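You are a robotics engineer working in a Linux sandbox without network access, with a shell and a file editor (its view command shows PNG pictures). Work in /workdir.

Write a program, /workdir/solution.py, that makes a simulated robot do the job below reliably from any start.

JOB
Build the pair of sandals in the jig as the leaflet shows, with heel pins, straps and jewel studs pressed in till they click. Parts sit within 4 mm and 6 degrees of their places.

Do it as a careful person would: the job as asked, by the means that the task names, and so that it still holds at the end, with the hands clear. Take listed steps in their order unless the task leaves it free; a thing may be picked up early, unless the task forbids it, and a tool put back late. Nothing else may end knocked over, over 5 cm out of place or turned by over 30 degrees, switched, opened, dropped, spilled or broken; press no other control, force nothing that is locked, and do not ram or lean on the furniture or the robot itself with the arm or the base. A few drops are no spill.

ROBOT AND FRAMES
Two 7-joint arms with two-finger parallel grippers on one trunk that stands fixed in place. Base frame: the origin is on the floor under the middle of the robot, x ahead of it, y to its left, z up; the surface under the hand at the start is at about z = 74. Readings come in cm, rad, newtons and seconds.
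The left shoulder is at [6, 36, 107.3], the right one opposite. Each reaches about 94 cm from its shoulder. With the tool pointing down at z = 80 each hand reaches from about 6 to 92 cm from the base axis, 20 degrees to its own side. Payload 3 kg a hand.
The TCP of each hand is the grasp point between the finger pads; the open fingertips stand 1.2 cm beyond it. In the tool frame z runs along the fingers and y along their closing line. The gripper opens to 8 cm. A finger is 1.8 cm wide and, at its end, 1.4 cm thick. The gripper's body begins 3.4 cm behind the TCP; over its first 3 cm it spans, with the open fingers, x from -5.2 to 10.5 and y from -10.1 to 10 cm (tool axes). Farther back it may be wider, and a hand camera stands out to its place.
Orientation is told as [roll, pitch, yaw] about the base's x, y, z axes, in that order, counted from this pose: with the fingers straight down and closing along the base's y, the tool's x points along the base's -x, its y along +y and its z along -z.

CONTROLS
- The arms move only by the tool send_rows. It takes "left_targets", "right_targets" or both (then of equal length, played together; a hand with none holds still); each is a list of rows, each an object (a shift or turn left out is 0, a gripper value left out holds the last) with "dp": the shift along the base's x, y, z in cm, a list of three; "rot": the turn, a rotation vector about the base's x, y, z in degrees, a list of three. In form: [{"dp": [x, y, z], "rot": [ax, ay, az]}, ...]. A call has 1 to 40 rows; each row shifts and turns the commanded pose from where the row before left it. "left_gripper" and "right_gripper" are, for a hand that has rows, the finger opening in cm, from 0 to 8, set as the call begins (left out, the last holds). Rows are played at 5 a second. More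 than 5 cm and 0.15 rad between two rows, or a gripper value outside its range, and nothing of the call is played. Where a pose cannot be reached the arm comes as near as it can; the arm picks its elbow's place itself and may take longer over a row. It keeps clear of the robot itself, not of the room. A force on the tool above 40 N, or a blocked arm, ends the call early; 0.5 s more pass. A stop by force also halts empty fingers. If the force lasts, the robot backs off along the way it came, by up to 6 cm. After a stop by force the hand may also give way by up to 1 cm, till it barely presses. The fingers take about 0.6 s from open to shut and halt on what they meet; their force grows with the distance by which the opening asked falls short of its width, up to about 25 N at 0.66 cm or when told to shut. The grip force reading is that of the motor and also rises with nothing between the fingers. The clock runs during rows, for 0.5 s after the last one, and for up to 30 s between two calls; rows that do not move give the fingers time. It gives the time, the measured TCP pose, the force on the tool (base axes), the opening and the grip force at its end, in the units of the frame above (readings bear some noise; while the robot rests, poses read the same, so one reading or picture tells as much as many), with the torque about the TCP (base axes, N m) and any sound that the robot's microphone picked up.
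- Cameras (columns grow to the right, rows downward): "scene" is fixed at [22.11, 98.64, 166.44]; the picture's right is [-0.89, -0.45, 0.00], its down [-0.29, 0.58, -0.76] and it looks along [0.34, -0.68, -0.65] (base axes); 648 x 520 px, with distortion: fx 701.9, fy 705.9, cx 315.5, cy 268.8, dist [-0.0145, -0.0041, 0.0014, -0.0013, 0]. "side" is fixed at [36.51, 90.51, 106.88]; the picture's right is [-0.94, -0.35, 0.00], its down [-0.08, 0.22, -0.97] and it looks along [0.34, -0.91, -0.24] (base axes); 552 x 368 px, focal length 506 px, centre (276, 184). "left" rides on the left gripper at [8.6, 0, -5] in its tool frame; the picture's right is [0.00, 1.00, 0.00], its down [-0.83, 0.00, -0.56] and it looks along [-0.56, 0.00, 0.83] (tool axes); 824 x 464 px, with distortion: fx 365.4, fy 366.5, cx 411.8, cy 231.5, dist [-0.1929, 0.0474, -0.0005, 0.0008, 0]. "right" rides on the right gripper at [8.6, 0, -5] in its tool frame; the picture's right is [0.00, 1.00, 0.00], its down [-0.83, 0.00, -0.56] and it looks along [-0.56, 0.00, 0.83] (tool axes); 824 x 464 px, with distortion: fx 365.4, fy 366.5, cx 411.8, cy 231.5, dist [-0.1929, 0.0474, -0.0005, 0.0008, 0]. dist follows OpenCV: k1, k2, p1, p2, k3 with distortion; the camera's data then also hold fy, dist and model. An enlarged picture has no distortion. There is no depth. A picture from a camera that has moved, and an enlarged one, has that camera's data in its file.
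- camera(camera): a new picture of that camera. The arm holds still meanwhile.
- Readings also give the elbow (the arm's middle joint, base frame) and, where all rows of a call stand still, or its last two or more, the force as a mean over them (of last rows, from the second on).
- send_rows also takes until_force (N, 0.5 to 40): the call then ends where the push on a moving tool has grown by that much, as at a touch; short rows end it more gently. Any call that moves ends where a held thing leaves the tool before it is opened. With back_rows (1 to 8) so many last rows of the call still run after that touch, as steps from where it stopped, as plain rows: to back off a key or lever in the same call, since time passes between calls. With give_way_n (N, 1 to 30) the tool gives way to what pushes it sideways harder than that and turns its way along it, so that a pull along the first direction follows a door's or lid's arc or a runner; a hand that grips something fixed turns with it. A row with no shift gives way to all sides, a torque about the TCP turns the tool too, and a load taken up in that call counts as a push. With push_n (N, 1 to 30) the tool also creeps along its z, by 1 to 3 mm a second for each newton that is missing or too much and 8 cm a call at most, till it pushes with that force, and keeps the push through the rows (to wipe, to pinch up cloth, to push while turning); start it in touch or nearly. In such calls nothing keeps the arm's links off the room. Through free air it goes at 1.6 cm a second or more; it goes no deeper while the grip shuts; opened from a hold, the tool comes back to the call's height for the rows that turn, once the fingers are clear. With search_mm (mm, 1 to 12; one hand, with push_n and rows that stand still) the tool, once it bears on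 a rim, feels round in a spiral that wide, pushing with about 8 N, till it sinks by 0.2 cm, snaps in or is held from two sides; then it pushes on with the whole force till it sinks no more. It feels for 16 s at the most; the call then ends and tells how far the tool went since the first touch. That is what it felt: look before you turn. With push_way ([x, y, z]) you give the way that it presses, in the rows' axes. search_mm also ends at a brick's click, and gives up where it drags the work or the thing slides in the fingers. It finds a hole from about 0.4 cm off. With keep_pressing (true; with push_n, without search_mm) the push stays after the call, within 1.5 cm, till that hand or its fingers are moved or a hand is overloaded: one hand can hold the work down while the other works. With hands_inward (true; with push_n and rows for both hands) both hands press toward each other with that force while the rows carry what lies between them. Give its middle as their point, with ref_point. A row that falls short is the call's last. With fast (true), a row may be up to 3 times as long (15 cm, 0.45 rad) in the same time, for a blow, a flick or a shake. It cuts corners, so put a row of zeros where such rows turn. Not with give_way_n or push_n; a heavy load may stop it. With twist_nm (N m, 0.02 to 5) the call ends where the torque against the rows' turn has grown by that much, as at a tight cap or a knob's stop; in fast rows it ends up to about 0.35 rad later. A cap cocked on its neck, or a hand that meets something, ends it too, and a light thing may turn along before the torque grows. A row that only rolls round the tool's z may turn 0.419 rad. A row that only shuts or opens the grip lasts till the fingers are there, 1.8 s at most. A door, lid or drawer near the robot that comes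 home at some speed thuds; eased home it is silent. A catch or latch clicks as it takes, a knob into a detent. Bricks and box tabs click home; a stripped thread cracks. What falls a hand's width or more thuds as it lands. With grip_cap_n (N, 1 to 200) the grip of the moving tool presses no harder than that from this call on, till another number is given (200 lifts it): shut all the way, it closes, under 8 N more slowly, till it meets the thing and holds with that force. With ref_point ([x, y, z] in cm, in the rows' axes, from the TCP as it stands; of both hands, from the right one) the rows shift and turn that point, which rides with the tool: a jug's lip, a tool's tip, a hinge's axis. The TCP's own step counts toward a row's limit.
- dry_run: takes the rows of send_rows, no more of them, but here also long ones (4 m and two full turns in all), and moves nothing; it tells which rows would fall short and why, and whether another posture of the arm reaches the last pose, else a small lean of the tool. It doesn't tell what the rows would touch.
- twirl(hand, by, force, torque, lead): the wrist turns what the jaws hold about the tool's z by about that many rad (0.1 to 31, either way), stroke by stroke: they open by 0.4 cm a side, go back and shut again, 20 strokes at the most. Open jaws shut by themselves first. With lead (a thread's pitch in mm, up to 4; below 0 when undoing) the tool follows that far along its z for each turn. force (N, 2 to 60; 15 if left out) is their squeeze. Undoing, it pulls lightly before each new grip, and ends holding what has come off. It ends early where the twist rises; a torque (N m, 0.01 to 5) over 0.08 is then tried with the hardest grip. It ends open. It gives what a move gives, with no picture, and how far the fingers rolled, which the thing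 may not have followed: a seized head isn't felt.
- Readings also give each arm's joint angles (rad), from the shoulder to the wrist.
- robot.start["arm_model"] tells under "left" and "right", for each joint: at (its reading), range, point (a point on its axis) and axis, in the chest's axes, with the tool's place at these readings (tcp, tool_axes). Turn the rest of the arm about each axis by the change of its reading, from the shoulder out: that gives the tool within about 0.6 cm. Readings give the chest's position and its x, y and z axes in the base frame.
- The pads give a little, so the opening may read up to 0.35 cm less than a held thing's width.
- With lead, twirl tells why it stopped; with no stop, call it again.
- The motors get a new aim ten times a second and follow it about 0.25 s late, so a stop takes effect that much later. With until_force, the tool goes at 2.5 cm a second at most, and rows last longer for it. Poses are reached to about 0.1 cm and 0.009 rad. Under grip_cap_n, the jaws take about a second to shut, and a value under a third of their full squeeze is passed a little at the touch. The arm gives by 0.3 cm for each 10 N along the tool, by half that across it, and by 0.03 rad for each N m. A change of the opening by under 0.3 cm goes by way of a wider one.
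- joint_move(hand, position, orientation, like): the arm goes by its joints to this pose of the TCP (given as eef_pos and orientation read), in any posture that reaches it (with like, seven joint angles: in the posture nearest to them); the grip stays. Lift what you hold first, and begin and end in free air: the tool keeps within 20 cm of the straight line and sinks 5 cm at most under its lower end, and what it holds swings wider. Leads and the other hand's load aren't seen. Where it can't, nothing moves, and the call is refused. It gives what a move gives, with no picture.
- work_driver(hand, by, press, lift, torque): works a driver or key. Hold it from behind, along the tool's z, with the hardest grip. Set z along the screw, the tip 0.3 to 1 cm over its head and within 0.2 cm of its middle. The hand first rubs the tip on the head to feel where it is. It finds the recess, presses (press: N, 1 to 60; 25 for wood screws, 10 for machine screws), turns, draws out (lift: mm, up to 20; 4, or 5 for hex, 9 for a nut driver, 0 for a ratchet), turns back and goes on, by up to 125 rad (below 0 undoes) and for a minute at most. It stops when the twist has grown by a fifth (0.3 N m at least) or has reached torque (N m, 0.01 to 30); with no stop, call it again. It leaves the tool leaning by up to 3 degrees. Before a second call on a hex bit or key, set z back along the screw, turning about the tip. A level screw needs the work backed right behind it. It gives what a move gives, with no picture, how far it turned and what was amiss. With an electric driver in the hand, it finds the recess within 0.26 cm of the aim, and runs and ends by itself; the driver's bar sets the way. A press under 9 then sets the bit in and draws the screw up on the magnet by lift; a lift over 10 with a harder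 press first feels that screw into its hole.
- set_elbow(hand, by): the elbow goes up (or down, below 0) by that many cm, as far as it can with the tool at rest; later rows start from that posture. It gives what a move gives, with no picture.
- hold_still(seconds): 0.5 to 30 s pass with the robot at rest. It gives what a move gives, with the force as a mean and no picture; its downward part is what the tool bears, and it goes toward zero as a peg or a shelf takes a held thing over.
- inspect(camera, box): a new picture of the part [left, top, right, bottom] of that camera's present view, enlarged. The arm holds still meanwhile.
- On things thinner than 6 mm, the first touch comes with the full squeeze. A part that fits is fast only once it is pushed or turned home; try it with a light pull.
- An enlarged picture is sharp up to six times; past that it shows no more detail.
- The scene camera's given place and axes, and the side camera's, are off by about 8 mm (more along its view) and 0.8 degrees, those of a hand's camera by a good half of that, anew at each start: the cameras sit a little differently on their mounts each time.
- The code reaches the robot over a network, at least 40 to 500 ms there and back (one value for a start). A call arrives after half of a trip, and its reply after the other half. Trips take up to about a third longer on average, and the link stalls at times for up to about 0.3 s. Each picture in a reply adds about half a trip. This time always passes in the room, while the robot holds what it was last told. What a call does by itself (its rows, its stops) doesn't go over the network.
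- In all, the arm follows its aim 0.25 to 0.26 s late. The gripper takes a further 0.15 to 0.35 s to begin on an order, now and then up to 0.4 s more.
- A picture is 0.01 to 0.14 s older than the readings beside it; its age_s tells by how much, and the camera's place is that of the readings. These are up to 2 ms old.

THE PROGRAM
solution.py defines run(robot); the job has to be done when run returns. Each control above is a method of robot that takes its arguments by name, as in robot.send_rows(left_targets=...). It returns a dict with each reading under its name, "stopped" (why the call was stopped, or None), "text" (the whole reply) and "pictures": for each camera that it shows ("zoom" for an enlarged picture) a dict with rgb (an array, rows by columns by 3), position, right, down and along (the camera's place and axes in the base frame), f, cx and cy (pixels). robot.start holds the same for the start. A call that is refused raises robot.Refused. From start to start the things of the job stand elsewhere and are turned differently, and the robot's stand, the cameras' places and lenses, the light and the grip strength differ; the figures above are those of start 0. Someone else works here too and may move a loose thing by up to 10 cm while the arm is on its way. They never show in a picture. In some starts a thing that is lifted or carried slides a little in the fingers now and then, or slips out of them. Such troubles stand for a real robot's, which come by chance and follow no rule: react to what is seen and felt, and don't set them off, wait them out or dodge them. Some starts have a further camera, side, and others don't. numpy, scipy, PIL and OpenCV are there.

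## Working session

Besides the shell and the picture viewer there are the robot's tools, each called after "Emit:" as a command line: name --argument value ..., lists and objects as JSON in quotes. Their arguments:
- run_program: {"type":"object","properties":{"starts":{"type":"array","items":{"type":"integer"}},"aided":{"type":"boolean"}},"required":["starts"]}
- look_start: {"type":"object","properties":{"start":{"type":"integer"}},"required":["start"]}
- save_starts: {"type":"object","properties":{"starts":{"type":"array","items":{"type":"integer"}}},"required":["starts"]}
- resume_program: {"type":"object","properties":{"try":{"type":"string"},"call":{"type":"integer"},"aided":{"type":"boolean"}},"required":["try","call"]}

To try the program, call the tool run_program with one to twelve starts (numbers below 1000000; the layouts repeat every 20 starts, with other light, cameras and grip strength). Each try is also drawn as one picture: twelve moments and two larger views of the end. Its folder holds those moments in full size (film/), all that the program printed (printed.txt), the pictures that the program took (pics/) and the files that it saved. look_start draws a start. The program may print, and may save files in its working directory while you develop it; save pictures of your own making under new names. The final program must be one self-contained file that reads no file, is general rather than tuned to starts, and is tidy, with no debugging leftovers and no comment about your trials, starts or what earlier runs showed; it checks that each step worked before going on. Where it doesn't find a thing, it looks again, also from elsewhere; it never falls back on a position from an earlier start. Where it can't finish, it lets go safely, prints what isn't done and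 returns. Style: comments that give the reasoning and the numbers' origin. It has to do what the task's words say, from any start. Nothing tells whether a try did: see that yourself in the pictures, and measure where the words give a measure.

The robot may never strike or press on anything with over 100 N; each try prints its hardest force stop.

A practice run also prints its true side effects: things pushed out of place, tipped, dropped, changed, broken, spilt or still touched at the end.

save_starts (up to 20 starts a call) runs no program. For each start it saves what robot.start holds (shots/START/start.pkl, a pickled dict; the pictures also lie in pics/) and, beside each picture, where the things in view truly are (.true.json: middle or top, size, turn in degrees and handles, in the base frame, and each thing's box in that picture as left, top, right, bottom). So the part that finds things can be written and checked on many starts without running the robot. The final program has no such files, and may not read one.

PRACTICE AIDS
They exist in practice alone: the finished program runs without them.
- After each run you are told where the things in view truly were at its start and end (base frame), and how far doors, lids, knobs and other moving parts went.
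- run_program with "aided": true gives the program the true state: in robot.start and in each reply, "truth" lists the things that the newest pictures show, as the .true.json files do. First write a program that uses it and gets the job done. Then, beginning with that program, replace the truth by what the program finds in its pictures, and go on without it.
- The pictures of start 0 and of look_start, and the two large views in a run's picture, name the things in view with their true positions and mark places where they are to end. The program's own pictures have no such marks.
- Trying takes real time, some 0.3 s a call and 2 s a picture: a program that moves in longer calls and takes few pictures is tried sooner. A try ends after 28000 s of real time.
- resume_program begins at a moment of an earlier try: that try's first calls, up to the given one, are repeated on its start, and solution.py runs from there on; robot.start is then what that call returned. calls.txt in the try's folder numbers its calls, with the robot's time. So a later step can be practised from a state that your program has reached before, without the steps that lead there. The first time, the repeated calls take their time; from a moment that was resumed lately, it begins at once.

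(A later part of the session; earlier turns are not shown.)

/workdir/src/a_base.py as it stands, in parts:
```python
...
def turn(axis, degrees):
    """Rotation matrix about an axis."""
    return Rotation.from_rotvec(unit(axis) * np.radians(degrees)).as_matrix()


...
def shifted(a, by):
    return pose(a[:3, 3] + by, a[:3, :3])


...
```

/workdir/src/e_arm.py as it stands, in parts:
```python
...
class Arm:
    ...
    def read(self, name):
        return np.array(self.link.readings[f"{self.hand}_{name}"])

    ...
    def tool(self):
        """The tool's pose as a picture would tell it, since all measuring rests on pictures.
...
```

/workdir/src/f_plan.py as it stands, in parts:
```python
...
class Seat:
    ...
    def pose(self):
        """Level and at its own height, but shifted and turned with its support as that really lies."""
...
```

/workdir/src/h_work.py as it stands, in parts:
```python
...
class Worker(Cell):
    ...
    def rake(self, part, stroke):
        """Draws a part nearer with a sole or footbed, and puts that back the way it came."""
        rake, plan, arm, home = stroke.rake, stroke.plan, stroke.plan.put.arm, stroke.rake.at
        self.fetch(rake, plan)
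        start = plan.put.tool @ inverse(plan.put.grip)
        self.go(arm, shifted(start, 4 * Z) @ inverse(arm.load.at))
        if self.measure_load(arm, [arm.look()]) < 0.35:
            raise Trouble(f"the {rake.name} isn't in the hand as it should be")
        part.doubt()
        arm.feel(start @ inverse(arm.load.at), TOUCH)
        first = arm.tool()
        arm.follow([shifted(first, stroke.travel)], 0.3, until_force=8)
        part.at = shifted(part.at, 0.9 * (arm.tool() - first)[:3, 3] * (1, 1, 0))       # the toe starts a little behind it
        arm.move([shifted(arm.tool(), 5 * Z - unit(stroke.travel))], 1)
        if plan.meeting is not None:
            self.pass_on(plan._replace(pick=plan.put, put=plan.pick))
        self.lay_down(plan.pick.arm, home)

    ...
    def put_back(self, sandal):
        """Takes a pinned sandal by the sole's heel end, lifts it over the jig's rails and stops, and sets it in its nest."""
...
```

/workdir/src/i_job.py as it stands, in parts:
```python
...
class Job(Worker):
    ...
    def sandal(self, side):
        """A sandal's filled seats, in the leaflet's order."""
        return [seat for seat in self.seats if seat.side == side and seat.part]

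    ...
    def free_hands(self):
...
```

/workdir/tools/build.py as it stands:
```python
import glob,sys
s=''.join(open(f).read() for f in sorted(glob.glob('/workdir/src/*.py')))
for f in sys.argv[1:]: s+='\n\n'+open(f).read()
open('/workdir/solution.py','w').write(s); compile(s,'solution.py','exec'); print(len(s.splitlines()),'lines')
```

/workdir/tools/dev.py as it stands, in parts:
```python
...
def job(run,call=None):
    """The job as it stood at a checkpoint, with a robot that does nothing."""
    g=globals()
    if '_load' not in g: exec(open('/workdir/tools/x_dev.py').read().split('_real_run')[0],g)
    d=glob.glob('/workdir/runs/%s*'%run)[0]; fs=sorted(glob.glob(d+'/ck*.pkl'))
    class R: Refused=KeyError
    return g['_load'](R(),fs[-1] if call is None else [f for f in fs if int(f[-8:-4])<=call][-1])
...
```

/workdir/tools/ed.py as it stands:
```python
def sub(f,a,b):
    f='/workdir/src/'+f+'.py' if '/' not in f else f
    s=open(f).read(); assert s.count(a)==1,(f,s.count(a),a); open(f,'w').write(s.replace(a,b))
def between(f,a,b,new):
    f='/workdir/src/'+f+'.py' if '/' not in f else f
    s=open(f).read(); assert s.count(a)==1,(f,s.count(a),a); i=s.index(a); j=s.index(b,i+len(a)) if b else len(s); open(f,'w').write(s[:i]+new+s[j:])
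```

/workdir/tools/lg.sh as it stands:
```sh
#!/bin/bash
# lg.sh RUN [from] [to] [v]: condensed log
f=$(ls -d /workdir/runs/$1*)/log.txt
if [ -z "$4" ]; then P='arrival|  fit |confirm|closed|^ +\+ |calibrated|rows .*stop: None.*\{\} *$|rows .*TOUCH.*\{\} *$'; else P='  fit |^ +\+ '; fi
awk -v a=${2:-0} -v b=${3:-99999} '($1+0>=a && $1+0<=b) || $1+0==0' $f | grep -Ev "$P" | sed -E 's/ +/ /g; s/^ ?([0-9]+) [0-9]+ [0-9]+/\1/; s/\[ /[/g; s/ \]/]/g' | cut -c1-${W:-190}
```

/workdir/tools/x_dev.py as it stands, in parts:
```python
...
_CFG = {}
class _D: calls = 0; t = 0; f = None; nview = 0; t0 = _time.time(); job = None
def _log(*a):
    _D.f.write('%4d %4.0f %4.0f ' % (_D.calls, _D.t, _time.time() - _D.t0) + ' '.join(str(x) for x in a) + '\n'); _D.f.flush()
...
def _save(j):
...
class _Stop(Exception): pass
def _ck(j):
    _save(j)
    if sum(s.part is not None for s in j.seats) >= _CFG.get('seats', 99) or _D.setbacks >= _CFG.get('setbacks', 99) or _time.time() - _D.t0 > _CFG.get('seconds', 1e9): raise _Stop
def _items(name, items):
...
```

View /workdir/runs/031_start163/film.png

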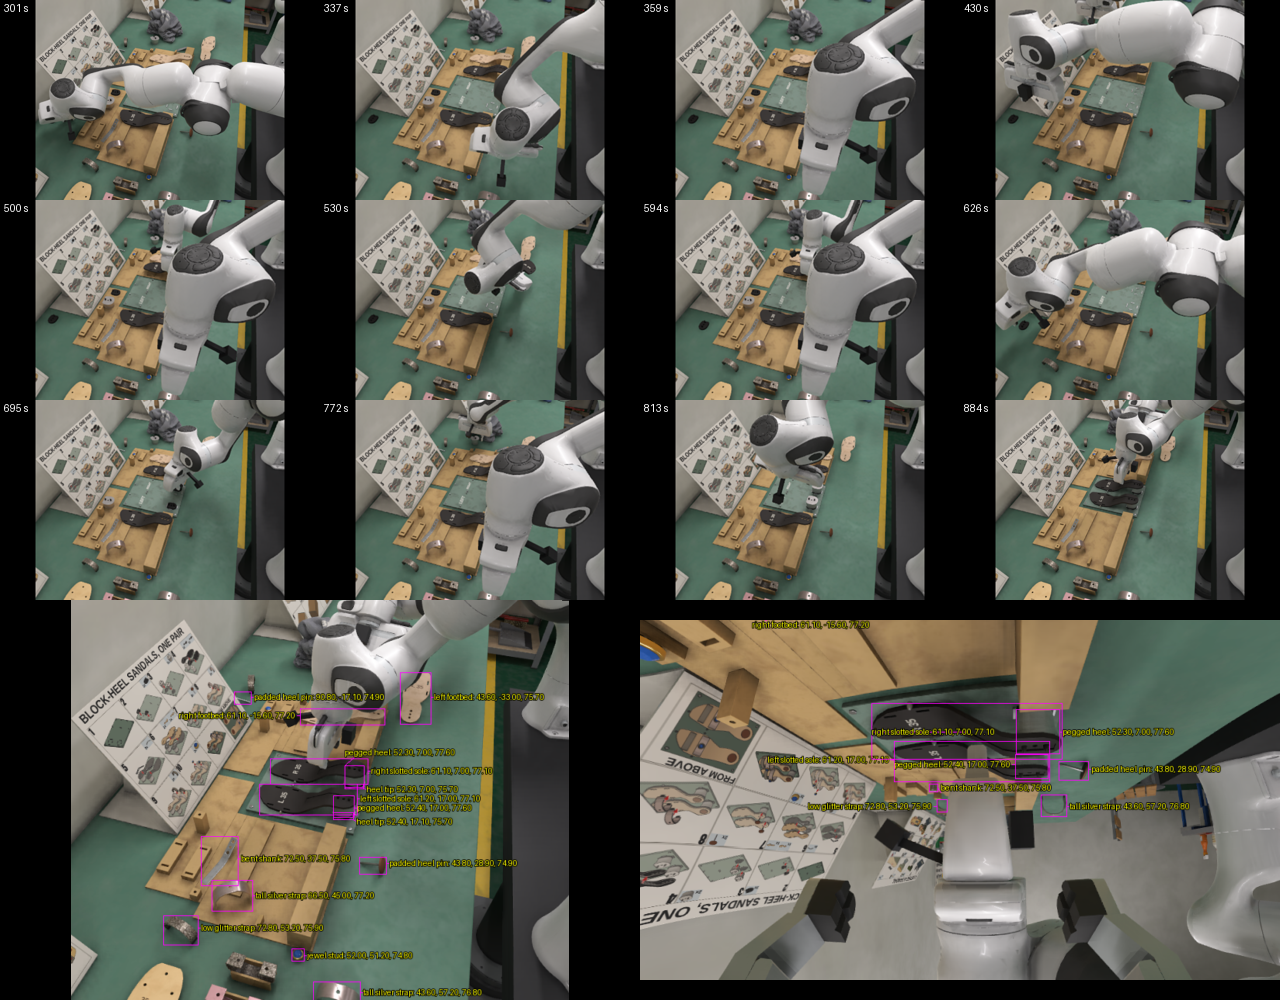

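```bash
cd /workdir; W=170 tools/lg.sh 031_start163 294 400 | cut -c1-200 | head -40; W=170 tools/lg.sh 029_start137 600 2000 | grep -n -E "PLAN|##|final|seat" | tail -42 | cut -c1-190; ls runs/029_start137/ck* | tail -8
```

```text
294 let go at [-0.03 -16.62 5.1 0.15 0. 0.02]
302 examined right sole [-0.03 -16.61 5. 0. 0. 0.02] 0.00 -> right sole [0.01 -16.63 5. 0.02 0.16 0.16] 0.96 True ['v011', 'v012', 'v013']
315 search [28.58 21.45] [43.74 36.61] ['v014', 'v015', 'v016'] 
315 examined heel tip [36.18 28.73 0.02 -0.05 -0.02 -85.81] 0.00 -> heel tip [36.18 28.73 0.02 -0.05 -0.02 -85.81] 0.00 False ['v014', 'v015', 'v016']
317 PLAN heel tip [39.74 27.69 0.05 -0.07 0.01 -84.95] -> heel tip of the left sandal 10.1 l w0.6/1.6 th35 lean35 yaw145 c5.4 | l w0.6/1.6 th35 lean35 yaw-130 c2.4 
326 load 0.85 [0.03 0.11 -0.02] [-1.12 1.53 0.4] ['v018']
333 load 0.65 [0.01 -0. 0.02] [-0.47 1.68 0.39] ['v019', 'v020']
333 support [0.06 0.01 0.07 -0. 0. -0.01] part [0.06 5.14 2.78 1.41 -1.22 -0.5]
338 let go at [0.1 5.03 0.96 -0.12 -0.16 -0.05]
342 seat [0.1 0.05] [0.08 5.08 0.88 0.52 -0.85 0.81] wanted [0.06 5.01 0.87 -0. 0. -0.01]
342 ## Done: heel tip of the left sandal
344 PLAN heel tip [27.23 4.01 0.33 0.03 0.04 -0.29] -> heel tip of the right sandal 2.5 l w0.6/1.6 th0 lean0 yaw-25 c0.2 | l w0.6/1.6 th0 lean0 yaw-25 c0.6 
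355 load 0.97 [0.02 0.07 -0.16] [0.36 -0.03 -0.87] ['v024']
362 load 0.95 [0.04 -0.01 -0.01] [0.14 0.26 -0.67] ['v025', 'v026']
362 support [-0.05 0.04 0.01 0. 0.01 -0.] part [-0.15 -4.81 2.78 -0.11 0.3 0.66]
367 let go at [-0.02 -4.91 0.93 -0.04 0.05 -0.1]
371 seat [0.06 0.09] [-0.05 -4.91 0.89 0.18 -0.3 -0.32] wanted [-0.05 -4.96 0.81 0. 0.01 -0.]
371 ## Done: heel tip of the right sandal
373 PLAN heel [26.56 12.35 0.43 -0.11 -0.1 5.88] -> heel of the left sandal 0.6 l w5.3/6.3 th0 lean0 yaw27 c0.2 | l w5.3/6.3 th0 lean0 yaw22 c0.0 
384 load 0.91 [0.06 0.01 -0.02] [-0.23 0.24 0.18] ['v030']
391 load 0.91 [-0.01 -0. 0.02] [0.09 -0.31 0.08] ['v031', 'v032']
391 support [0.01 5.12 0.85 0.45 -0.82 -0.06] part [0.11 5.3 4.07 -0.06 -0.38 0.73]
396 let go at [0.15 5.09 1.44 0.25 0.18 -0.28]
400 seat [0.12 0.05] [0.1 5.04 1.45 -0.07 -0.04 -0.01] wanted [0. 5.11 1.4 0. 0. -0.06]
400 ## Done: heel of the left sandal
2:605 seat [0.07 0.07] [-0.01 -4.94 5.95 -0.55 0.61 -160.47] wanted [0.05 -4.95 5.9 0. 0. 0.02]
3:605 ## Done: pin of the right sandal
4:606 PLAN tall strap [-9.02 44.97 1.07 -0.14 0.05 60.17] -> tall strap of the left sandal 0.4 l w6.9/7.9 th8 lean9 yaw-119 c0.1 | l w6.9/7.9 th8 lean8 yaw179 c0.1 
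9:629 seat [0.07 0.2] [11.9 5.03 2.07 0.35 0.06 -0.95] wanted [11.89 5.04 1.9 0. 0. -0.18]
13:642 seat [0.1 0.05] [11.91 5.08 1.94 -0.2 0.02 -1.23] wanted [11.89 5.04 1.9 0. 0. -0.18]
14:642 ## Done: tall strap of the left sandal
15:643 PLAN tall strap [31.01 -40.25 0.96 0.05 0.05 121.56] -> tall strap of the right sandal 0.9 r w6.9/7.9 th0 lean0 yaw-58 c0.4 | r w6.9/7.9 th0 lean0 yaw0 c0.2 
23:668 seat [0.25 0.23] [11.83 -4.87 2.04 -1.3 -0.28 177.05] wanted [11.86 -5. 1.9 0. 0. -0.54]
26:681 seat [0.25 0.23] [11.85 -4.86 2.06 -1.01 -0.56 177.06] wanted [11.86 -5. 1.9 0. 0. -0.54]
27:681 ## Done: tall strap of the right sandal
28:683 PLAN low strap [42.23 27.5 0.99 0.04 0.06 120.25] -> None 10.4 l w0.5/1.5 th46 lean46 yaw137 c2.6 | l w0.5/1.5 th46 lean46 yaw-162 c3.3 
32:708 PLAN low strap [-8.91 17. 1.06 -0.03 0.04 -150.75] -> low strap of the left sandal 1.2 l w6.2/7.2 th8 lean8 yaw29 c0.3 | l w6.2/7.2 th8 lean8 yaw0 c0.3 
38:729 seat [0.16 0.08] [15.92 4.89 1.96 0.42 0.43 179.75] wanted [15.92 5.04 1.9 0. 0. -0.12]
39:729 ## Done: low strap of the left sandal
40:732 PLAN low strap [24.48 -29.59 1.42 0.04 0.07 85.12] -> low strap of the right sandal 0.8 r w6.2/7.2 th8 lean8 yaw85 c0.0 | r w6.2/7.2 th8 lean8 yaw179 c0.3 
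50:758 seat [0.12 0.19] [15.86 -5.17 2.01 -1.4 -0.74 177.06] wanted [15.91 -5.13 1.9 0. 0. -2.72]
53:771 seat [0.09 0.18] [15.87 -5.12 2.02 -0.9 -0.65 176.61] wanted [15.91 -5.13 1.9 0. 0. -2.72]
54:771 ## Done: low strap of the right sandal
55:773 PLAN stud [22.53 37.28 0.69 0.02 -0. -1.76] -> stud of the left sandal 0.7 l w2.0/3.0 th0 lean0 yaw-106 c0.0 | l w2.0/3.0 th0 lean0 yaw-166 c0.0 
61:797 seat [0.05 0.07] [11.92 4.88 6.54 -0.64 -1.82 -61.33] wanted [11.92 4.91 6.5 0. 0. -1.59]
62:797 ## Done: stud of the left sandal
63:799 PLAN stud [26.39 -33.49 1.06 -0.02 -0.02 -4.42] -> stud of the right sandal 1.2 r w2.0/3.0 th0 lean0 yaw85 c0.0 | r w2.0/3.0 th0 lean0 yaw-167 c0.5 
69:822 seat [0.02 0.18] [11.94 -4.99 6.66 0.12 -1.38 102.63] wanted [11.94 -5. 6.5 0. 0. -3.07]
72:836 seat [0.17 0.04] [12.1 -5.05 6.52 -0. -0.89 102.63] wanted [11.94 -5. 6.5 0. 0. -3.07]
73:836 ## Done: stud of the right sandal
74:844 final look_over 0.90 0.73 [0.06 5.06 5.47 0.17 -0. -0.92]
75:844 final look_over 1.00 0.51 [0.11 5.08 5.99 -0.31 -0.05 169.7]
76:844 final look_over 0.78 0.69 [11.93 4.92 2.04 -0.15 -0.51 -1.44]
77:844 final look_over 0.84 0.70 [15.96 4.87 1.97 -1.01 1.21 -179.86]
78:844 final look_over 0.82 0.80 [11.93 4.91 6.56 0.5 -0.09 -61.34]
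79:850 final look_over 0.75 0.77 [0.07 -4.3 5.76 1.08 0.83 -3.11]
80:850 final look_over 1.00 0.62 [0.09 -4.36 6.22 -1.19 1.09 -160.36]
81:850 ## Not sure: the pin of the right sandal looks out of its place
82:850 final look_over 0.67 0.70 [11.92 -4.89 2.04 -0.4 -0. 176.59]
83:850 final look_over 0.70 0.62 [15.85 -5.05 1.94 -1.4 -1.45 176.67]
84:850 final look_over 0.68 0.82 [11.94 -4.92 6.62 -1.25 -2.73 102.85]
runs/029_start137/ck0605.pkl
runs/029_start137/ck0642.pkl
runs/029_start137/ck0681.pkl
runs/029_start137/ck0700.pkl
runs/029_start137/ck0729.pkl
runs/029_start137/ck0771.pkl
runs/029_start137/ck0797.pkl
runs/029_start137/ck0836.pkl
```

```bash
cd /workdir/tools; export OMP_NUM_THREADS=1 PYTHONPATH=$PYTHONPATH:/workdir/tools; python - <<'E'
from ed import *
sub('h_work',"part.at = shifted(part.at, 0.9 * (arm.tool() - first)[:3, 3] * (1, 1, 0))       # the toe starts a little behind it","part.at = shifted(part.at, 0.6 * (arm.tool() - first)[:3, 3] * (1, 1, 0))       # the toe starts some 4 cm behind it")
s=open('x_dev.py').read()
s=s.replace("def _ck(j):\n    _save(j)\n","""def _disturb(j):
    k = _os.getcwd().split('start')[-1]; d = _CFG.get('disturb', {}).get(k)
    if not d or getattr(_D, 'disturbed', 0) or sum(s.part is not None for s in j.seats) < d[0] or any(a.load for a in j.arms): return
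    _D.disturbed = 1; sd = j.sandal(d[1]); pv = np.array([15, sd[0].nominal[1, 3], 0])
    M = pose(pv + (d[2], d[3], 0)) @ pose(rotation=turn(Z, d[4])) @ pose(-pv)
    noms, ats = [s.nominal for s in sd], [s.part.at for s in sd]; _log('DISTURB', d); j.free_hands()
    for s in sd: s.nominal = M @ s.nominal
    try: j.put_back(sd)
    finally:
        for s, n, a in zip(sd, noms, ats): s.nominal, s.part.at = n, a
        sd[4].part.examined, sd[4].part.score = True, 0.9
def _ck(j):
    _save(j); _disturb(j)
""")
open('x_dev.py','w').write(s)
E
grep -n "def doubt" -A8 ../src/d_search.py; grep -n "JIG = " -B3 -A14 ../src/b_models.py; cd ..; python tools/build.py tools/x_dev.py
echo '{"setbacks":12,"verbose":1,"fits":1,"seconds":5400,"disturb":{"140":[12,"left",0,0,2.7],"141":[14,"right",0,0,-2.7],"142":[16,"left",0,0,-3],"144":[18,"right",0,0,3],"148":[12,"right",0.7,0,0],"149":[18,"left",-0.7,0,0],"150":[14,"left",0,0.8,0]}}' > devcfg.json
```

```text
297:    def doubt(self):
298-        """It may have moved, so it is to be looked at again before it is handled."""
299-        self.score, self.examined = 0, False
300-
301-    def adopt(self, reading):
302-        self.name, self.shape, self.at, self.score, self.views = reading.name, reading.shape, reading.at, reading.score, reading.views
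303-
304-    def points(self):
305-        return apply(self.at, self.shape.points)
3049 lines
```

Emit:
run_program --starts '[140,141,142,144,148,149,150]' --aided true

```text
start 140: the program ran to its end; ended at 4180 s after 1928 calls; force stops 0; side effects: none; picture: runs/032_start140/film.png
truly, at the start (base frame, cm): heel tip middle [78.9, 6.4, 75.3], turned -14.0 degrees; pegged heel middle [73.5, 19.8, 76.6], turned 22.0 degrees; left slotted sole middle [57.1, 9.2, 76.7], turned -105.0 degrees; bent shank middle [63.0, 38.9, 75.2], turned 22.0 degrees; left footbed middle [61.1, 29.6, 77.2], turned 0.0 degrees; heel tip middle [79.3, -1.1, 75.3], turned 2.0 degrees; pegged heel middle [79.1, -10.7, 76.6], turned 2.0 degrees; right slotted sole middle [61.1, -14.5, 77.3], turned 0.0 degrees; bent shank middle [60.0, -37.8, 74.1], turned -174.0 degrees; right footbed middle [61.1, -25.6, 77.2], turned 0.0 degrees; padded heel pin middle [72.9, 3.8, 75.7], turned -174.0 degrees; tall silver strap middle [82.5, 32.2, 77.0], turned -75.0 degrees; low glitter strap middle [90.1, 30.7, 75.9], turned 28.0 degrees; jewel stud middle [77.6, 42.4, 74.8], turned -3.0 degrees; padded heel pin middle [89.9, -30.7, 74.9], turned 37.0 degrees; tall silver strap middle [93.8, -32.3, 76.8], turned 97.0 degrees
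truly, at the end (base frame, cm): heel tip middle [52.3, 6.2, 76.0], turned 2.0 degrees; pegged heel middle [52.3, 6.2, 77.9], turned 3.0 degrees; left slotted sole middle [61.1, 6.7, 77.2], turned 3.0 degrees; bent shank middle [55.8, 6.4, 77.8], turned 3.0 degrees; left footbed middle [61.1, 6.7, 77.8], turned 3.0 degrees; heel tip middle [52.4, -2.9, 75.7], turned 0.0 degrees; pegged heel middle [52.3, -2.9, 77.6], turned 0.0 degrees; right slotted sole middle [61.1, -3.0, 77.1], turned 0.0 degrees; bent shank middle [55.8, -2.9, 77.6], turned 0.0 degrees; right footbed middle [61.1, -3.0, 77.6], turned 0.0 degrees; padded heel pin middle [52.6, 6.3, 78.0], turned -110.0 degrees; tall silver strap middle [64.5, 6.9, 77.8], turned 3.0 degrees; low glitter strap middle [68.5, 7.1, 76.9], turned -177.0 degrees; jewel stud middle [43.4, -22.3, 74.8], turned -72.0 degrees; padded heel pin middle [52.7, -2.9, 77.7], turned -132.0 degrees; tall silver strap middle [64.5, -3.0, 77.7], turned 0.0 degrees
169 Setback: the left hand didn't arrive (stopped in row 5 (left hand): the force on the tool changed by as much as was asked; the commanded pose now lies on the row's line, as far along as the tool got)
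728 Setback: min() iterable argument is empty
734 Setback: min() iterable argument is empty
740 Setback: min() iterable argument is empty

start 141: the program ran to its end; ended at 1338 s after 901 calls; force stops 0; side effects: none; picture: runs/032_start141/film.png
truly, at the start (base frame, cm): heel tip middle [79.5, 1.7, 75.3], turned 4.0 degrees; pegged heel middle [80.3, 9.4, 76.6], turned -1.0 degrees; left slotted sole middle [53.6, -1.2, 77.4], turned -102.0 degrees; bent shank middle [76.0, 35.3, 74.1], turned -4.0 degrees; left footbed middle [60.0, 25.6, 76.3], turned -102.0 degrees; heel tip middle [79.1, -7.7, 75.3], turned -120.0 degrees; pegged heel middle [79.4, -15.0, 76.6], turned 0.0 degrees; right slotted sole middle [61.1, -19.5, 77.3], turned 0.0 degrees; bent shank middle [49.4, -44.6, 74.1], turned -7.0 degrees; right footbed middle [61.1, -30.6, 77.2], turned 0.0 degrees; padded heel pin middle [70.4, 12.3, 75.6], turned -72.0 degrees; tall silver strap middle [89.7, 29.7, 76.8], turned -7.0 degrees; low glitter strap middle [75.7, 19.5, 76.3], turned 25.0 degrees; jewel stud middle [74.5, 11.7, 75.2], turned -112.0 degrees; padded heel pin middle [65.7, -6.8, 75.7], turned 134.0 degrees; tall silver strap middle [77.0, -29.8, 77.4], turned 0.0 degrees
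truly, at the end (base frame, cm): heel tip middle [52.3, 2.0, 75.7], turned 0.0 degrees; pegged heel middle [52.2, 2.0, 77.6], turned 0.0 degrees; left slotted sole middle [61.0, 2.0, 77.1], turned 0.0 degrees; bent shank middle [55.7, 2.0, 77.6], turned -1.0 degrees; left footbed middle [61.0, 2.1, 77.6], turned 0.0 degrees; heel tip middle [52.3, -7.9, 75.7], turned 1.0 degrees; pegged heel middle [52.3, -7.9, 77.6], turned -1.0 degrees; right slotted sole middle [61.1, -8.0, 77.1], turned -1.0 degrees; bent shank middle [55.8, -8.0, 77.6], turned -1.0 degrees; right footbed middle [61.1, -8.0, 77.6], turned -1.0 degrees; padded heel pin middle [52.6, 2.0, 77.7], turned -124.0 degrees; tall silver strap middle [64.4, 2.1, 77.7], turned -180.0 degrees; low glitter strap middle [68.4, 2.1, 76.9], turned -179.0 degrees; jewel stud middle [64.4, 2.1, 80.7], turned 46.0 degrees; padded heel pin middle [52.6, -7.9, 77.8], turned -73.0 degrees; tall silver strap middle [64.4, -8.1, 77.7], turned -1.0 degrees
164 Setback: the heel tip won't go in
261 Setback: the heel doesn't lie as it did
436 Setback: the left footbed slipped out of the left hand

start 142: the program ran to its end; ended at 1984 s after 1028 calls; force stops 0; side effects: none; picture: runs/032_start142/film.png
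truly, at the start (base frame, cm): heel tip middle [78.2, 9.0, 75.3], turned 26.0 degrees; pegged heel middle [79.6, 21.4, 76.6], turned -6.0 degrees; left slotted sole middle [61.1, 23.5, 77.3], turned 0.0 degrees; bent shank middle [80.2, 47.4, 74.7], turned 138.0 degrees; left footbed middle [61.1, 34.6, 77.2], turned 0.0 degrees; heel tip middle [78.5, -5.0, 75.3], turned 124.0 degrees; pegged heel middle [81.8, -31.4, 76.2], turned 66.0 degrees; right slotted sole middle [58.0, 2.4, 76.7], turned 102.0 degrees; bent shank middle [49.0, -31.7, 77.0], turned -133.0 degrees; right footbed middle [61.1, -20.6, 77.2], turned 0.0 degrees; padded heel pin middle [85.1, 33.9, 75.2], turned 170.0 degrees; tall silver strap middle [81.2, 47.4, 76.8], turned -144.0 degrees; low glitter strap middle [69.7, 7.1, 76.7], turned 38.0 degrees; jewel stud middle [73.1, 34.7, 75.3], turned 57.0 degrees; padded heel pin middle [64.8, -12.8, 75.7], turned -62.0 degrees; tall silver strap middle [64.3, -30.5, 77.0], turned 134.0 degrees
truly, at the end (base frame, cm): heel tip middle [52.4, 12.0, 75.7], turned 0.0 degrees; pegged heel middle [52.4, 12.0, 77.6], turned -1.0 degrees; left slotted sole middle [61.1, 12.1, 77.1], turned 0.0 degrees; bent shank middle [55.9, 12.0, 77.6], turned 0.0 degrees; left footbed middle [61.2, 11.9, 77.6], turned -1.0 degrees; heel tip middle [52.4, 1.9, 75.7], turned 0.0 degrees; pegged heel middle [52.4, 2.0, 77.6], turned 0.0 degrees; right slotted sole middle [61.1, 1.9, 77.1], turned 0.0 degrees; bent shank middle [55.8, 1.9, 77.6], turned 0.0 degrees; right footbed middle [61.1, 1.9, 77.6], turned 0.0 degrees; padded heel pin middle [52.7, 12.0, 77.8], turned -164.0 degrees; tall silver strap middle [64.6, 11.8, 78.2], turned 179.0 degrees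; low glitter strap middle [43.6, 24.2, 75.9], turned 30.0 degrees; jewel stud middle [72.8, 34.4, 75.2], turned 57.0 degrees; padded heel pin middle [52.7, 1.9, 77.7], turned 93.0 degrees; tall silver strap middle [64.3, -30.5, 77.0], turned 134.0 degrees
174 Setback: the heel tip isn't down in its place
196 Setback: the heel tip isn't down in its place
627 Setback: the pin slipped out of the right hand
789 Setback: the tall strap isn't down in its place
814 Setback: the tall strap isn't down in its place
840 Setback: the tall strap isn't down in its place
868 Setback: the tall strap isn't down in its place
897 Setback: the tall strap isn't down in its place
950 Setback: the tall strap isn't down in its place
975 Setback: the tall strap isn't down in its place
1002 Setback: the tall strap isn't down in its place
1028 Setback: the tall strap isn't down in its place

start 144: the program ran to its end; ended at 1311 s after 829 calls; force stops 0; side effects: none; picture: runs/032_start144/film.png
truly, at the start (base frame, cm): heel tip middle [78.5, 1.5, 75.3], turned 133.0 degrees; pegged heel middle [62.8, 15.0, 76.6], turned -71.0 degrees; left slotted sole middle [58.5, 1.1, 76.6], turned 160.0 degrees; bent shank middle [73.4, 36.9, 74.3], turned 68.0 degrees; left footbed middle [61.1, 24.6, 77.2], turned 0.0 degrees; heel tip middle [76.0, -7.0, 75.3], turned 31.0 degrees; pegged heel middle [79.2, -14.8, 76.6], turned 52.0 degrees; right slotted sole middle [61.1, -19.5, 77.3], turned 0.0 degrees; bent shank middle [46.9, -20.9, 74.1], turned 85.0 degrees; right footbed middle [61.1, -30.6, 77.2], turned 0.0 degrees; padded heel pin middle [71.1, 15.7, 75.7], turned 46.0 degrees; tall silver strap middle [59.6, 33.9, 77.0], turned 156.0 degrees;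 low glitter strap middle [79.8, 13.1, 76.3], turned 67.0 degrees; jewel stud middle [81.0, 29.7, 75.2], turned -2.0 degrees; padded heel pin middle [83.6, -42.3, 74.9], turned 5.0 degrees; tall silver strap middle [53.8, -12.2, 77.6], turned -102.0 degrees
truly, at the end (base frame, cm): heel tip middle [52.1, -8.7, 76.0], turned 2.0 degrees; pegged heel middle [52.2, 2.0, 77.6], turned 0.0 degrees; left slotted sole middle [61.0, 2.0, 77.1], turned 0.0 degrees; bent shank middle [55.6, 2.0, 77.6], turned 0.0 degrees; left footbed middle [61.0, 1.9, 77.6], turned 0.0 degrees; heel tip middle [52.3, 2.0, 75.7], turned 0.0 degrees; pegged heel middle [52.0, -8.7, 77.9], turned 2.0 degrees; right slotted sole middle [60.8, -8.3, 77.2], turned 3.0 degrees; bent shank middle [55.5, -8.6, 77.8], turned 3.0 degrees; right footbed middle [60.8, -8.3, 77.8], turned 3.0 degrees; padded heel pin middle [52.5, 2.0, 77.8], turned 114.0 degrees; tall silver strap middle [64.4, 2.0, 77.7], turned -180.0 degrees; low glitter strap middle [68.4, 2.0, 76.9], turned 0.0 degrees; jewel stud middle [64.4, 2.0, 80.7], turned -110.0 degrees; padded heel pin middle [52.4, -8.7, 78.1], turned -101.0 degrees; tall silver strap middle [64.2, -8.1, 77.8], turned 3.0 degrees
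792 Setback: the right sandal is out of its nest
798 Setback: min() iterable argument is empty
804 Setback: min() iterable argument is empty
810 Setback: min() iterable argument is empty
828 Not sure: the right footbed of the right sandal looks out of its place
828 Not sure: the pin of the right sandal looks out of its place

start 148: the program ran to its end; ended at 1230 s after 837 calls; force stops 0; side effects: none; picture: runs/032_start148/film.png
truly, at the start (base frame, cm): heel tip middle [77.3, 26.1, 75.3], turned 114.0 degrees; pegged heel middle [88.2, 37.6, 76.2], turned 120.0 degrees; left slotted sole middle [61.1, 28.5, 77.3], turned 0.0 degrees; bent shank middle [56.2, 52.7, 74.1], turned -178.0 degrees; left footbed middle [61.1, 39.6, 77.2], turned 0.0 degrees; heel tip middle [79.4, -20.2, 75.3], turned 20.0 degrees; pegged heel middle [78.4, -0.9, 76.6], turned 169.0 degrees; right slotted sole middle [61.1, -4.5, 77.3], turned 0.0 degrees; bent shank middle [61.9, -29.7, 74.1], turned 32.0 degrees; right footbed middle [52.6, 13.1, 76.6], turned 2.0 degrees; padded heel pin middle [81.0, 43.9, 76.0], turned -135.0 degrees; tall silver strap middle [91.0, 45.7, 76.8], turned 111.0 degrees; low glitter strap middle [87.4, 52.3, 75.9], turned -85.0 degrees; jewel stud middle [68.6, 18.6, 75.6], turned -91.0 degrees; padded heel pin middle [83.7, -29.4, 74.9], turned 159.0 degrees; tall silver strap middle [64.5, -19.7, 77.2], turned 8.0 degrees
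truly, at the end (base frame, cm): heel tip middle [52.3, 16.9, 75.7], turned 0.0 degrees; pegged heel middle [76.2, 57.3, 76.2], turned 26.0 degrees; left slotted sole middle [61.1, 28.5, 77.3], turned 0.0 degrees; bent shank middle [56.2, 52.7, 74.1], turned -178.0 degrees; left footbed middle [61.1, 39.6, 77.2], turned 0.0 degrees; heel tip middle [52.3, 7.0, 75.7], turned 0.0 degrees; pegged heel middle [52.3, 16.9, 77.6], turned -1.0 degrees; right slotted sole middle [61.1, -4.5, 77.3], turned 0.0 degrees; bent shank middle [61.9, -29.7, 74.1], turned 32.0 degrees; right footbed middle [39.6, -5.0, 75.7], turned -90.0 degrees; padded heel pin middle [81.0, 43.9, 76.0], turned -135.0 degrees; tall silver strap middle [91.0, 45.7, 76.8], turned 111.0 degrees; low glitter strap middle [87.4, 52.3, 75.9], turned -85.0 degrees; jewel stud middle [43.4, 28.9, 74.8], turned 87.0 degrees; padded heel pin middle [83.7, -29.4, 74.9], turned 159.0 degrees; tall silver strap middle [64.5, -19.7, 77.2], turned 8.0 degrees
220 Setback: the heel slipped out of the left hand
358 Setback: no heel is to be seen
406 Setback: no heel is to be seen
453 Setback: no heel is to be seen
498 Setback: no heel is to be seen
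545 Setback: no heel is to be seen
593 Setback: no heel is to be seen
638 Setback: no heel is to be seen
685 Setback: no heel is to be seen
744 Setback: no heel is to be seen
790 Setback: no heel is to be seen
837 Setback: no heel is to be seen

start 149: the program ran to its end; ended at 1282 s after 879 calls; force stops 0; side effects: none; picture: runs/032_start149/film.png
truly, at the start (base frame, cm): heel tip middle [73.7, 25.9, 75.3], turned 72.0 degrees; pegged heel middle [91.0, 40.0, 76.2], turned 78.0 degrees; left slotted sole middle [59.4, 10.2, 76.6], turned 180.0 degrees; bent shank middle [66.9, 48.6, 74.3], turned 78.0 degrees; left footbed middle [61.1, 34.6, 77.2], turned 0.0 degrees; heel tip middle [79.5, 3.0, 75.3], turned 0.0 degrees; pegged heel middle [79.2, -4.6, 76.6], turned -110.0 degrees; right slotted sole middle [61.1, -9.5, 77.3], turned 0.0 degrees; bent shank middle [85.2, -27.9, 74.1], turned 23.0 degrees; right footbed middle [61.1, -20.6, 77.2], turned 0.0 degrees; padded heel pin middle [66.4, 24.8, 75.9], turned 10.0 degrees; tall silver strap middle [82.5, 48.3, 76.8], turned 44.0 degrees; low glitter strap middle [77.2, 31.2, 76.3], turned -97.0 degrees; jewel stud middle [89.9, 33.2, 74.8], turned 20.0 degrees; padded heel pin middle [79.8, -11.4, 77.3], turned 0.0 degrees; tall silver strap middle [69.9, -33.0, 77.0], turned -22.0 degrees
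truly, at the end (base frame, cm): heel tip middle [52.3, 12.0, 75.7], turned -1.0 degrees; pegged heel middle [52.2, 12.0, 77.6], turned 0.0 degrees; left slotted sole middle [61.1, 11.9, 77.1], turned 0.0 degrees; bent shank middle [55.7, 12.0, 77.6], turned 0.0 degrees; left footbed middle [61.1, 12.0, 77.6], turned 0.0 degrees; heel tip middle [52.3, 2.0, 75.7], turned 0.0 degrees; pegged heel middle [52.2, 2.0, 77.6], turned 0.0 degrees; right slotted sole middle [61.0, 2.0, 77.1], turned 0.0 degrees; bent shank middle [55.7, 2.0, 77.6], turned 0.0 degrees; right footbed middle [61.0, 2.0, 77.6], turned 0.0 degrees; padded heel pin middle [52.6, 12.0, 77.7], turned -82.0 degrees; tall silver strap middle [64.5, 11.9, 77.7], turned 180.0 degrees; low glitter strap middle [68.5, 11.9, 76.9], turned -180.0 degrees; jewel stud middle [64.4, 11.9, 80.7], turned -84.0 degrees; padded heel pin middle [52.5, 2.0, 77.7], turned 66.0 degrees; tall silver strap middle [64.4, 2.0, 77.7], turned 1.0 degrees
324 Setback: the shank isn't in the hand as it should be
392 Setback: the fingers would be in the way of the shank
840 Setback: the left sandal is out of its nest

start 150: the program ran to its end; ended at 4740 s after 2231 calls; force stops 0; side effects: none; picture: runs/032_start150/film.png
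truly, at the start (base frame, cm): heel tip middle [80.2, 3.8, 75.3], turned 19.0 degrees; pegged heel middle [79.4, 10.6, 76.6], turned 5.0 degrees; left slotted sole middle [61.1, 13.5, 77.3], turned 0.0 degrees; bent shank middle [58.3, 37.4, 74.1], turned -13.0 degrees; left footbed middle [61.1, 24.6, 77.2], turned 0.0 degrees; heel tip middle [76.4, -7.7, 75.3], turned -94.0 degrees; pegged heel middle [78.8, -14.9, 76.6], turned -47.0 degrees; right slotted sole middle [61.1, -19.5, 77.3], turned 0.0 degrees; bent shank middle [62.0, -39.8, 75.2], turned -43.0 degrees; right footbed middle [61.1, -30.6, 77.2], turned 0.0 degrees; padded heel pin middle [86.6, 31.4, 76.6], turned 75.0 degrees; tall silver strap middle [79.8, 31.3, 77.0], turned -173.0 degrees; low glitter strap middle [72.8, 35.3, 75.9], turned -115.0 degrees; jewel stud middle [91.9, 26.8, 74.8], turned -122.0 degrees; padded heel pin middle [59.9, -2.2, 75.7], turned -104.0 degrees; tall silver strap middle [77.0, -29.8, 77.4], turned 0.0 degrees
truly, at the end (base frame, cm): heel tip middle [52.4, 2.7, 76.1], turned 0.0 degrees; pegged heel middle [52.3, 2.5, 78.0], turned 0.0 degrees; left slotted sole middle [61.1, 2.5, 77.5], turned 0.0 degrees; bent shank middle [55.8, 2.4, 78.0], turned -1.0 degrees; left footbed middle [61.1, 2.5, 78.1], turned 0.0 degrees; heel tip middle [52.4, -8.0, 75.7], turned -1.0 degrees; pegged heel middle [52.3, -8.1, 77.6], turned 0.0 degrees; right slotted sole middle [61.2, -8.1, 77.1], turned 0.0 degrees; bent shank middle [55.8, -8.1, 77.6], turned 0.0 degrees; right footbed middle [61.2, -8.1, 77.6], turned 0.0 degrees; padded heel pin middle [52.6, 2.5, 78.2], turned 111.0 degrees; tall silver strap middle [64.5, 2.4, 78.1], turned 1.0 degrees; low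 glitter strap middle [43.5, -20.1, 75.9], turned -179.0 degrees; jewel stud middle [91.9, 26.8, 74.8], turned -122.0 degrees; padded heel pin middle [52.7, -8.0, 77.9], turned -130.0 degrees; tall silver strap middle [64.6, -8.1, 77.7], turned -1.0 degrees
505 Setback: the pin isn't down in its place
620 Setback: the left footbed of the left sandal doesn't lie as it did
659 Setback: min() iterable argument is empty
665 Setback: min() iterable argument is empty
671 Setback: min() iterable argument is empty
691 Setback: the fingers would be in the way of the low strap
719 Setback: the fingers would be in the way of the low strap
759 Setback: the fingers would be in the way of the low strap
```

```bash
cd /workdir; python tools/build.py; W=200 tools/lg.sh 032_start148 200 365 | cut -c1-330 | head -40
```

```text
2894 lines
202 let go at [0.02 -5.06 0.87 0.07 -0.1 -0.21]
206 seat [0.07 0.1] [0.03 -5.08 0.92 -0.85 -0.13 -0.39] wanted [0.02 -5.02 0.85 -0. 0. 0.]
206 ## Done: heel tip of the right sandal
208 PLAN heel [35.37 25.96 0.07 0.04 -0.01 120.39] -> heel of the left sandal 3.3 l w5.3/6.3 th18 lean17 yaw-37 c1.8 | l w5.3/6.3 th18 lean18 yaw-158 c0.5 
218 load 0.95 [-0.16 0.05 0.1] [-0.19 0.07 -1.37] ['v064']
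220 rows left 26 {} stop: stopped in row 11 (left hand): the held thing left the tool; the commanded pose is now the measured one F [0.1, 0.4, -1.4] op 0.0 {} 
220 ## Setback: the heel slipped out of the left hand
226 examined heel tip [0.03 -5.08 0.92 -0.85 -0.13 -0.39] 0.00 -> heel tip [0.03 -5.03 0.87 -0.01 -0.02 -0.52] 0.93 True ['v064', 'v065', 'v066']
232 examined heel tip [-0.03 5.02 0.8 0.03 -0.08 -0.49] 0.00 -> heel tip [-0.01 4.99 0.91 0.06 -0.01 -0.11] 0.93 True ['v066', 'v067', 'v068']
244 search [9.16 3.36] [41.79 35.99] ['v069', 'v070', 'v071', 'v072'] missing ['heel'] [('heel', array([14., 19., 1.]), np.float64(0.15)), ('heel', array([14., 14., 1.]), np.float64(0.12)), ('heel', a
277 search [-20 -48] [47 48] ['v090', 'v091', 'v092', 'v093'] missing ['heel'] [('heel', array([24., 46., 2.]), np.float64(0.26)), ('heel', array([24., 46., 2.]), np.float64(0.18)), ('heel', array([24
289 search [15.23 37.4] [31.85 54.02] ['v094', 'v095', 'v096'] missing ['heel'] [('heel', array([24., 46., 2.]), np.float64(0.25)), ('heel', array([24., 46., 2.]), np.float64(0.22)), ('heel', array([2
289 ## Done: heel tip of the left sandal
289 ## Done: heel tip of the right sandal
291 PLAN heel [25.41 -12.82 0.42 -0.12 -0. 169.65] -> heel of the left sandal 1.2 l w5.3/6.3 th18 lean17 yaw-32 c0.2 | l w5.3/6.3 th18 lean18 yaw157 c0.5 
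302 load 0.95 [-0.08 -0.05 0.04] [0.17 -0.15 0.02] ['v098']
308 load 0.90 [-0.05 -0. 0.03] [-0.1 -0.18 0.47] ['v099', 'v100']
308 support [-0.1 4.98 0.85 0.01 -0.01 -0.58] part [-0.14 5.05 4.18 -0.25 0.71 -0.34]
310 let go at [-0.09 4.98 1.39 0.08 -0.18 -0.46]
314 seat [0.1 0.01] [-0.02 4.95 1.4 -0.11 -0.11 -0.46] wanted [-0.1 4.98 1.4 0. 0. -0.58]
314 ## Done: heel of the left sandal
346 search [-20 -48] [47 48] ['v119', 'v120', 'v121', 'v122'] missing ['heel'] [('heel', array([24., 45., 2.]), np.float64(0.46)), ('heel', array([24., 46., 3.]), np.float64(0.3)), ('heel', array([23.
358 search [15.32 37.03] [31.94 53.66] ['v123', 'v124', 'v125'] missing ['heel'] [('heel', array([24., 46., 2.]), np.float64(0.21)), ('heel', array([24., 46., 2.]), np.float64(0.19)), ('heel', array([
358 ## Setback: no heel is to be seen
359 UNWIND left [-2.61 0.6 2.12 2.55 -0.6 1.03 -0.07] False
360 unwound [-0.43 -0.32 -0.1 2.58 -0.04 0.88 -0.5] [0.03 0.03 -0.08 -0. 0.16 0.09] None
```

```bash
cd /workdir; W=200 tools/lg.sh 032_start142 745 905 v | grep -v -E "  fit|arrival|'left_gripper': 8.0|'right_gripper': 8.0" | cut -c1-260 | head -70
```

```text
745 seat [0.08 0.02] [0.02 -5.06 5.9 -0.39 0.51 104.7] wanted [-0.01 -5.13 5.9 0. 0. -0.]
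745 ## Done: pin of the right sandal
746 rows right 19 {} stop: None F [-0.6, -0.1, -0.2] op 7.97 {} 
747 PLAN tall strap [-9.03 44.73 1.05 -0.21 0.95 89.96] -> tall strap of the left sandal 0.5 l w6.9/7.9 th0 lean0 yaw-90 c0.4 | l w6.9/7.9 th0 lean0 yaw179 c0.0 
749 rows left 13 {'left_gripper': 7.94} stop: None F [0.3, -0.2, 0.1] op 8.01 {} 
750 confirm [0.13 0.03 0.15] [-0. 0.01 -0.01]
751 rows left 3 {} stop: None F [0.8, -0.5, 0.3] op 8.01 {} 
752 rows left 11 {'until_force': 5} stop: None F [-0.2, -0.4, -0.5] op 8.01 {} 
753 rows left 2 {} stop: None F [0.2, 0.1, 0.7] op 8.01 {} 
754 rows left 3 {'left_gripper': 0.0} stop: None F [-0.8, -1.0, 0.0] op 6.82 {} 
754 closed 6.82 of 6.94 grip 40.8 off [-0.01 0.06 -0.02 0.23 -0.13 0.25]
755 rows left 6 {'until_force': 15} stop: None F [-0.5, -0.1, -0.2] op 6.82 {} 
756 load 0.98 [-0. 0.06 -0.01] [0.25 0.05 -0.03] ['v188']
758 rows left 17 {} stop: None F [0.3, -0.6, -0.2] op 6.82 {} 
762 load 0.88 [-0.03 -0. 0.01] [0.02 0.28 0.08] ['v189', 'v190']
762 support [0.01 5.08 5.39 -0.01 -0.23 -0.4] part [12.04 4.99 4.26 -0.03 -0.33 -0.19]
763 rows left 4 {'until_force': 5} stop: None F [0.0, -0.1, 0.2] op 6.82 {} 
764 rows left 2 {} stop: None F [-0.8, 0.4, -1.0] op 6.82 {} 
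765 rows left 12 {'until_force': 5} stop: stopped in row 10 (left hand): TOUCH F [0.3, -0.6, 0.1] op 6.82 {} 
765 let go at [11.98 4.9 2.4 0.03 0.11 -0.26]
766 rows left 3 {'left_gripper': 7.94} stop: None F [0.2, -0.4, -0.2] op 7.99 {} 
767 rows left 7 {} stop: None F [0.7, -0.9, -0.3] op 7.99 {} 
769 seat [0.1 0.49] [11.98 4.91 2.39 0.02 -0.19 -0.19] wanted [11.93 4.99 1.9 0. 0. -0.4]
772 rows left 2 {'left_gripper': 0.0} stop: None F [0.7, 0.7, 0.1] op 0.0 {} 
773 rows left 3 {} stop: None F [1.2, 0.1, 0.1] op 0.0 {} 
774 rows left 9 {'until_force': 5} stop: stopped in row 7 (left hand): TOUCH F [-0.1, 0.3, 0.7] op 0.0 {} 
775 rows left 10 {'push_n': 8} stop: None F [-0.1, 1.2, 8.4] op 0.0 {} ('', [64.59, 11.9, 82.14])
776 rows left 10 {'push_n': 15} stop: None F [-1.3, 2.0, 14.4] op 0.0 {} ('', [64.62, 11.85, 82.14])
777 rows left 10 {'push_n': 15} stop: None F [-1.8, 1.4, 14.7] op 0.0 {} ('', [64.67, 11.83, 82.14])
778 rows left 10 {'push_n': 22} stop: None F [-1.4, 2.4, 20.1] op 0.0 {} ('', [64.65, 11.83, 82.13])
779 rows left 10 {'push_n': 22} stop: None F [-2.2, 4.0, 21.7] op 0.0 {} ('', [64.68, 11.83, 82.12])
780 rows left 10 {'push_n': 28} stop: None F [-4.1, 4.0, 29.3] op 0.0 {} ('', [64.7, 11.83, 82.11])
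781 rows left 4 {} stop: None F [0.5, 0.0, 0.8] op 0.0 {} 
782 rows left 3 {} stop: None F [-0.8, 0.3, -0.1] op 0.0 {} 
784 rows left 25 {} stop: None F [0.1, -0.1, 0.5] op 7.99 {} 
784 UNWIND left [-1.38 -0.46 0.84 2.56 0.42 0.95 -0.85] False
785 unwound [-0.48 -0.32 -0.05 2.58 -0.01 0.87 -0.52] [0.02 0.08 0. 0.13 -0.18 -0.05] None
787 pressed 0
789 seat [0.32 0.48] [12.05 4.78 2.37 0.03 -0.3 -1.84] wanted [11.93 4.99 1.9 0. 0. -0.4]
789 ## Setback: the tall strap isn't down in its place
790 rows right 17 {} stop: None F [-0.3, 0.1, 0.3] op 7.97 {} 
796 examined tall strap [12.05 4.78 2.37 0.03 -0.3 -1.84] 0.00 -> tall strap [12.06 4.78 2.44 0.06 -0.16 -0.79] 0.89 True ['v194', 'v195', 'v196']
798 rows left 6 {'left_gripper': 0.0} stop: None F [0.1, 0.2, 1.5] op 0.0 {} 
799 rows left 3 {} stop: None F [0.5, -0.4, -0.8] op 0.0 {} 
800 rows left 9 {'until_force': 5} stop: stopped in row 6 (left hand): TOUCH F [0.0, 0.4, -0.2] op 0.0 {} 
801 rows left 10 {'push_n': 8} stop: None F [-1.3, 3.2, 8.7] op 0.0 {} ('', [64.64, 11.72, 82.14])
802 rows left 10 {'push_n': 15} stop: None F [-2.5, 1.5, 15.6] op 0.0 {} ('', [64.69, 11.72, 82.14])
803 rows left 10 {'push_n': 15} stop: None F [-3.2, 3.5, 16.2] op 0.0 {} ('', [64.71, 11.71, 82.14])
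804 rows left 10 {'push_n': 22} stop: None F [-3.2, 3.3, 22.8] op 0.0 {} ('', [64.74, 11.72, 82.13])
805 rows left 10 {'push_n': 22} stop: None F [-3.4, 3.4, 21.7] op 0.0 {} ('', [64.74, 11.72, 82.13])
806 rows left 10 {'push_n': 28} stop: None F [-5.0, 5.6, 28.2] op 0.0 {} ('', [64.76, 11.7, 82.12])
807 rows left 4 {} stop: None F [0.4, 0.3, 1.0] op 0.0 {} 
808 rows left 3 {} stop: None F [1.1, -0.5, 0.8] op 0.0 {} 
810 rows left 22 {} stop: None F [0.7, 0.1, -0.5] op 7.96 {} 
812 pressed 0
814 seat [0.19 0.57] [12.04 4.89 2.42 0.79 -0.43 -0.8] wanted [11.93 4.99 1.9 0. 0. -0.4]
814 ## Setback: the tall strap isn't down in its place
815 rows right 15 {} stop: None F [0.5, -0.8, 0.1] op 7.97 {} 
821 examined tall strap [12.04 4.89 2.42 0.79 -0.43 -0.8] 0.00 -> tall strap [12.05 4.82 2.44 0.03 -0.11 -0.68] 0.80 True ['v198', 'v199', 'v200']
823 rows left 4 {'left_gripper': 0.0} stop: None F [-0.6, 0.3, 1.0] op 0.01 {} 
824 rows left 3 {} stop: None F [-0.1, 0.5, 0.6] op 0.01 {} 
825 rows left 10 {'until_force': 5} stop: stopped in row 6 (left hand): TOUCH F [-1.0, 0.1, 0.8] op 0.01 {} 
826 rows left 10 {'push_n': 8} stop: None F [-0.8, 0.8, 7.4] op 0.01 {} ('', [64.65, 11.83, 82.14])
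827 rows left 10 {'push_n': 15} stop: None F [-2.1, 1.6, 14.6] op 0.01 {} ('', [64.69, 11.81, 82.12])
828 rows left 10 {'push_n': 15} stop: None F [-1.8, 2.2, 15.0] op 0.01 {} ('', [64.69, 11.81, 82.12])
829 rows left 10 {'push_n': 22} stop: None F [-3.4, 3.6, 22.8] op 0.01 {} ('', [64.77, 11.82, 82.13])
830 rows left 10 {'push_n': 22} stop: None F [-4.7, 2.7, 23.0] op 0.01 {} ('', [64.82, 11.82, 82.14])
831 rows left 10 {'push_n': 28} stop: None F [-5.0, 2.7, 26.5] op 0.01 {} ('', [64.82, 11.82, 82.13])
832 rows left 4 {} stop: None F [-0.4, 0.4, 0.3] op 0.01 {} 
833 rows left 3 {} stop: None F [0.1, -0.6, -0.1] op 0.01 {} 
```

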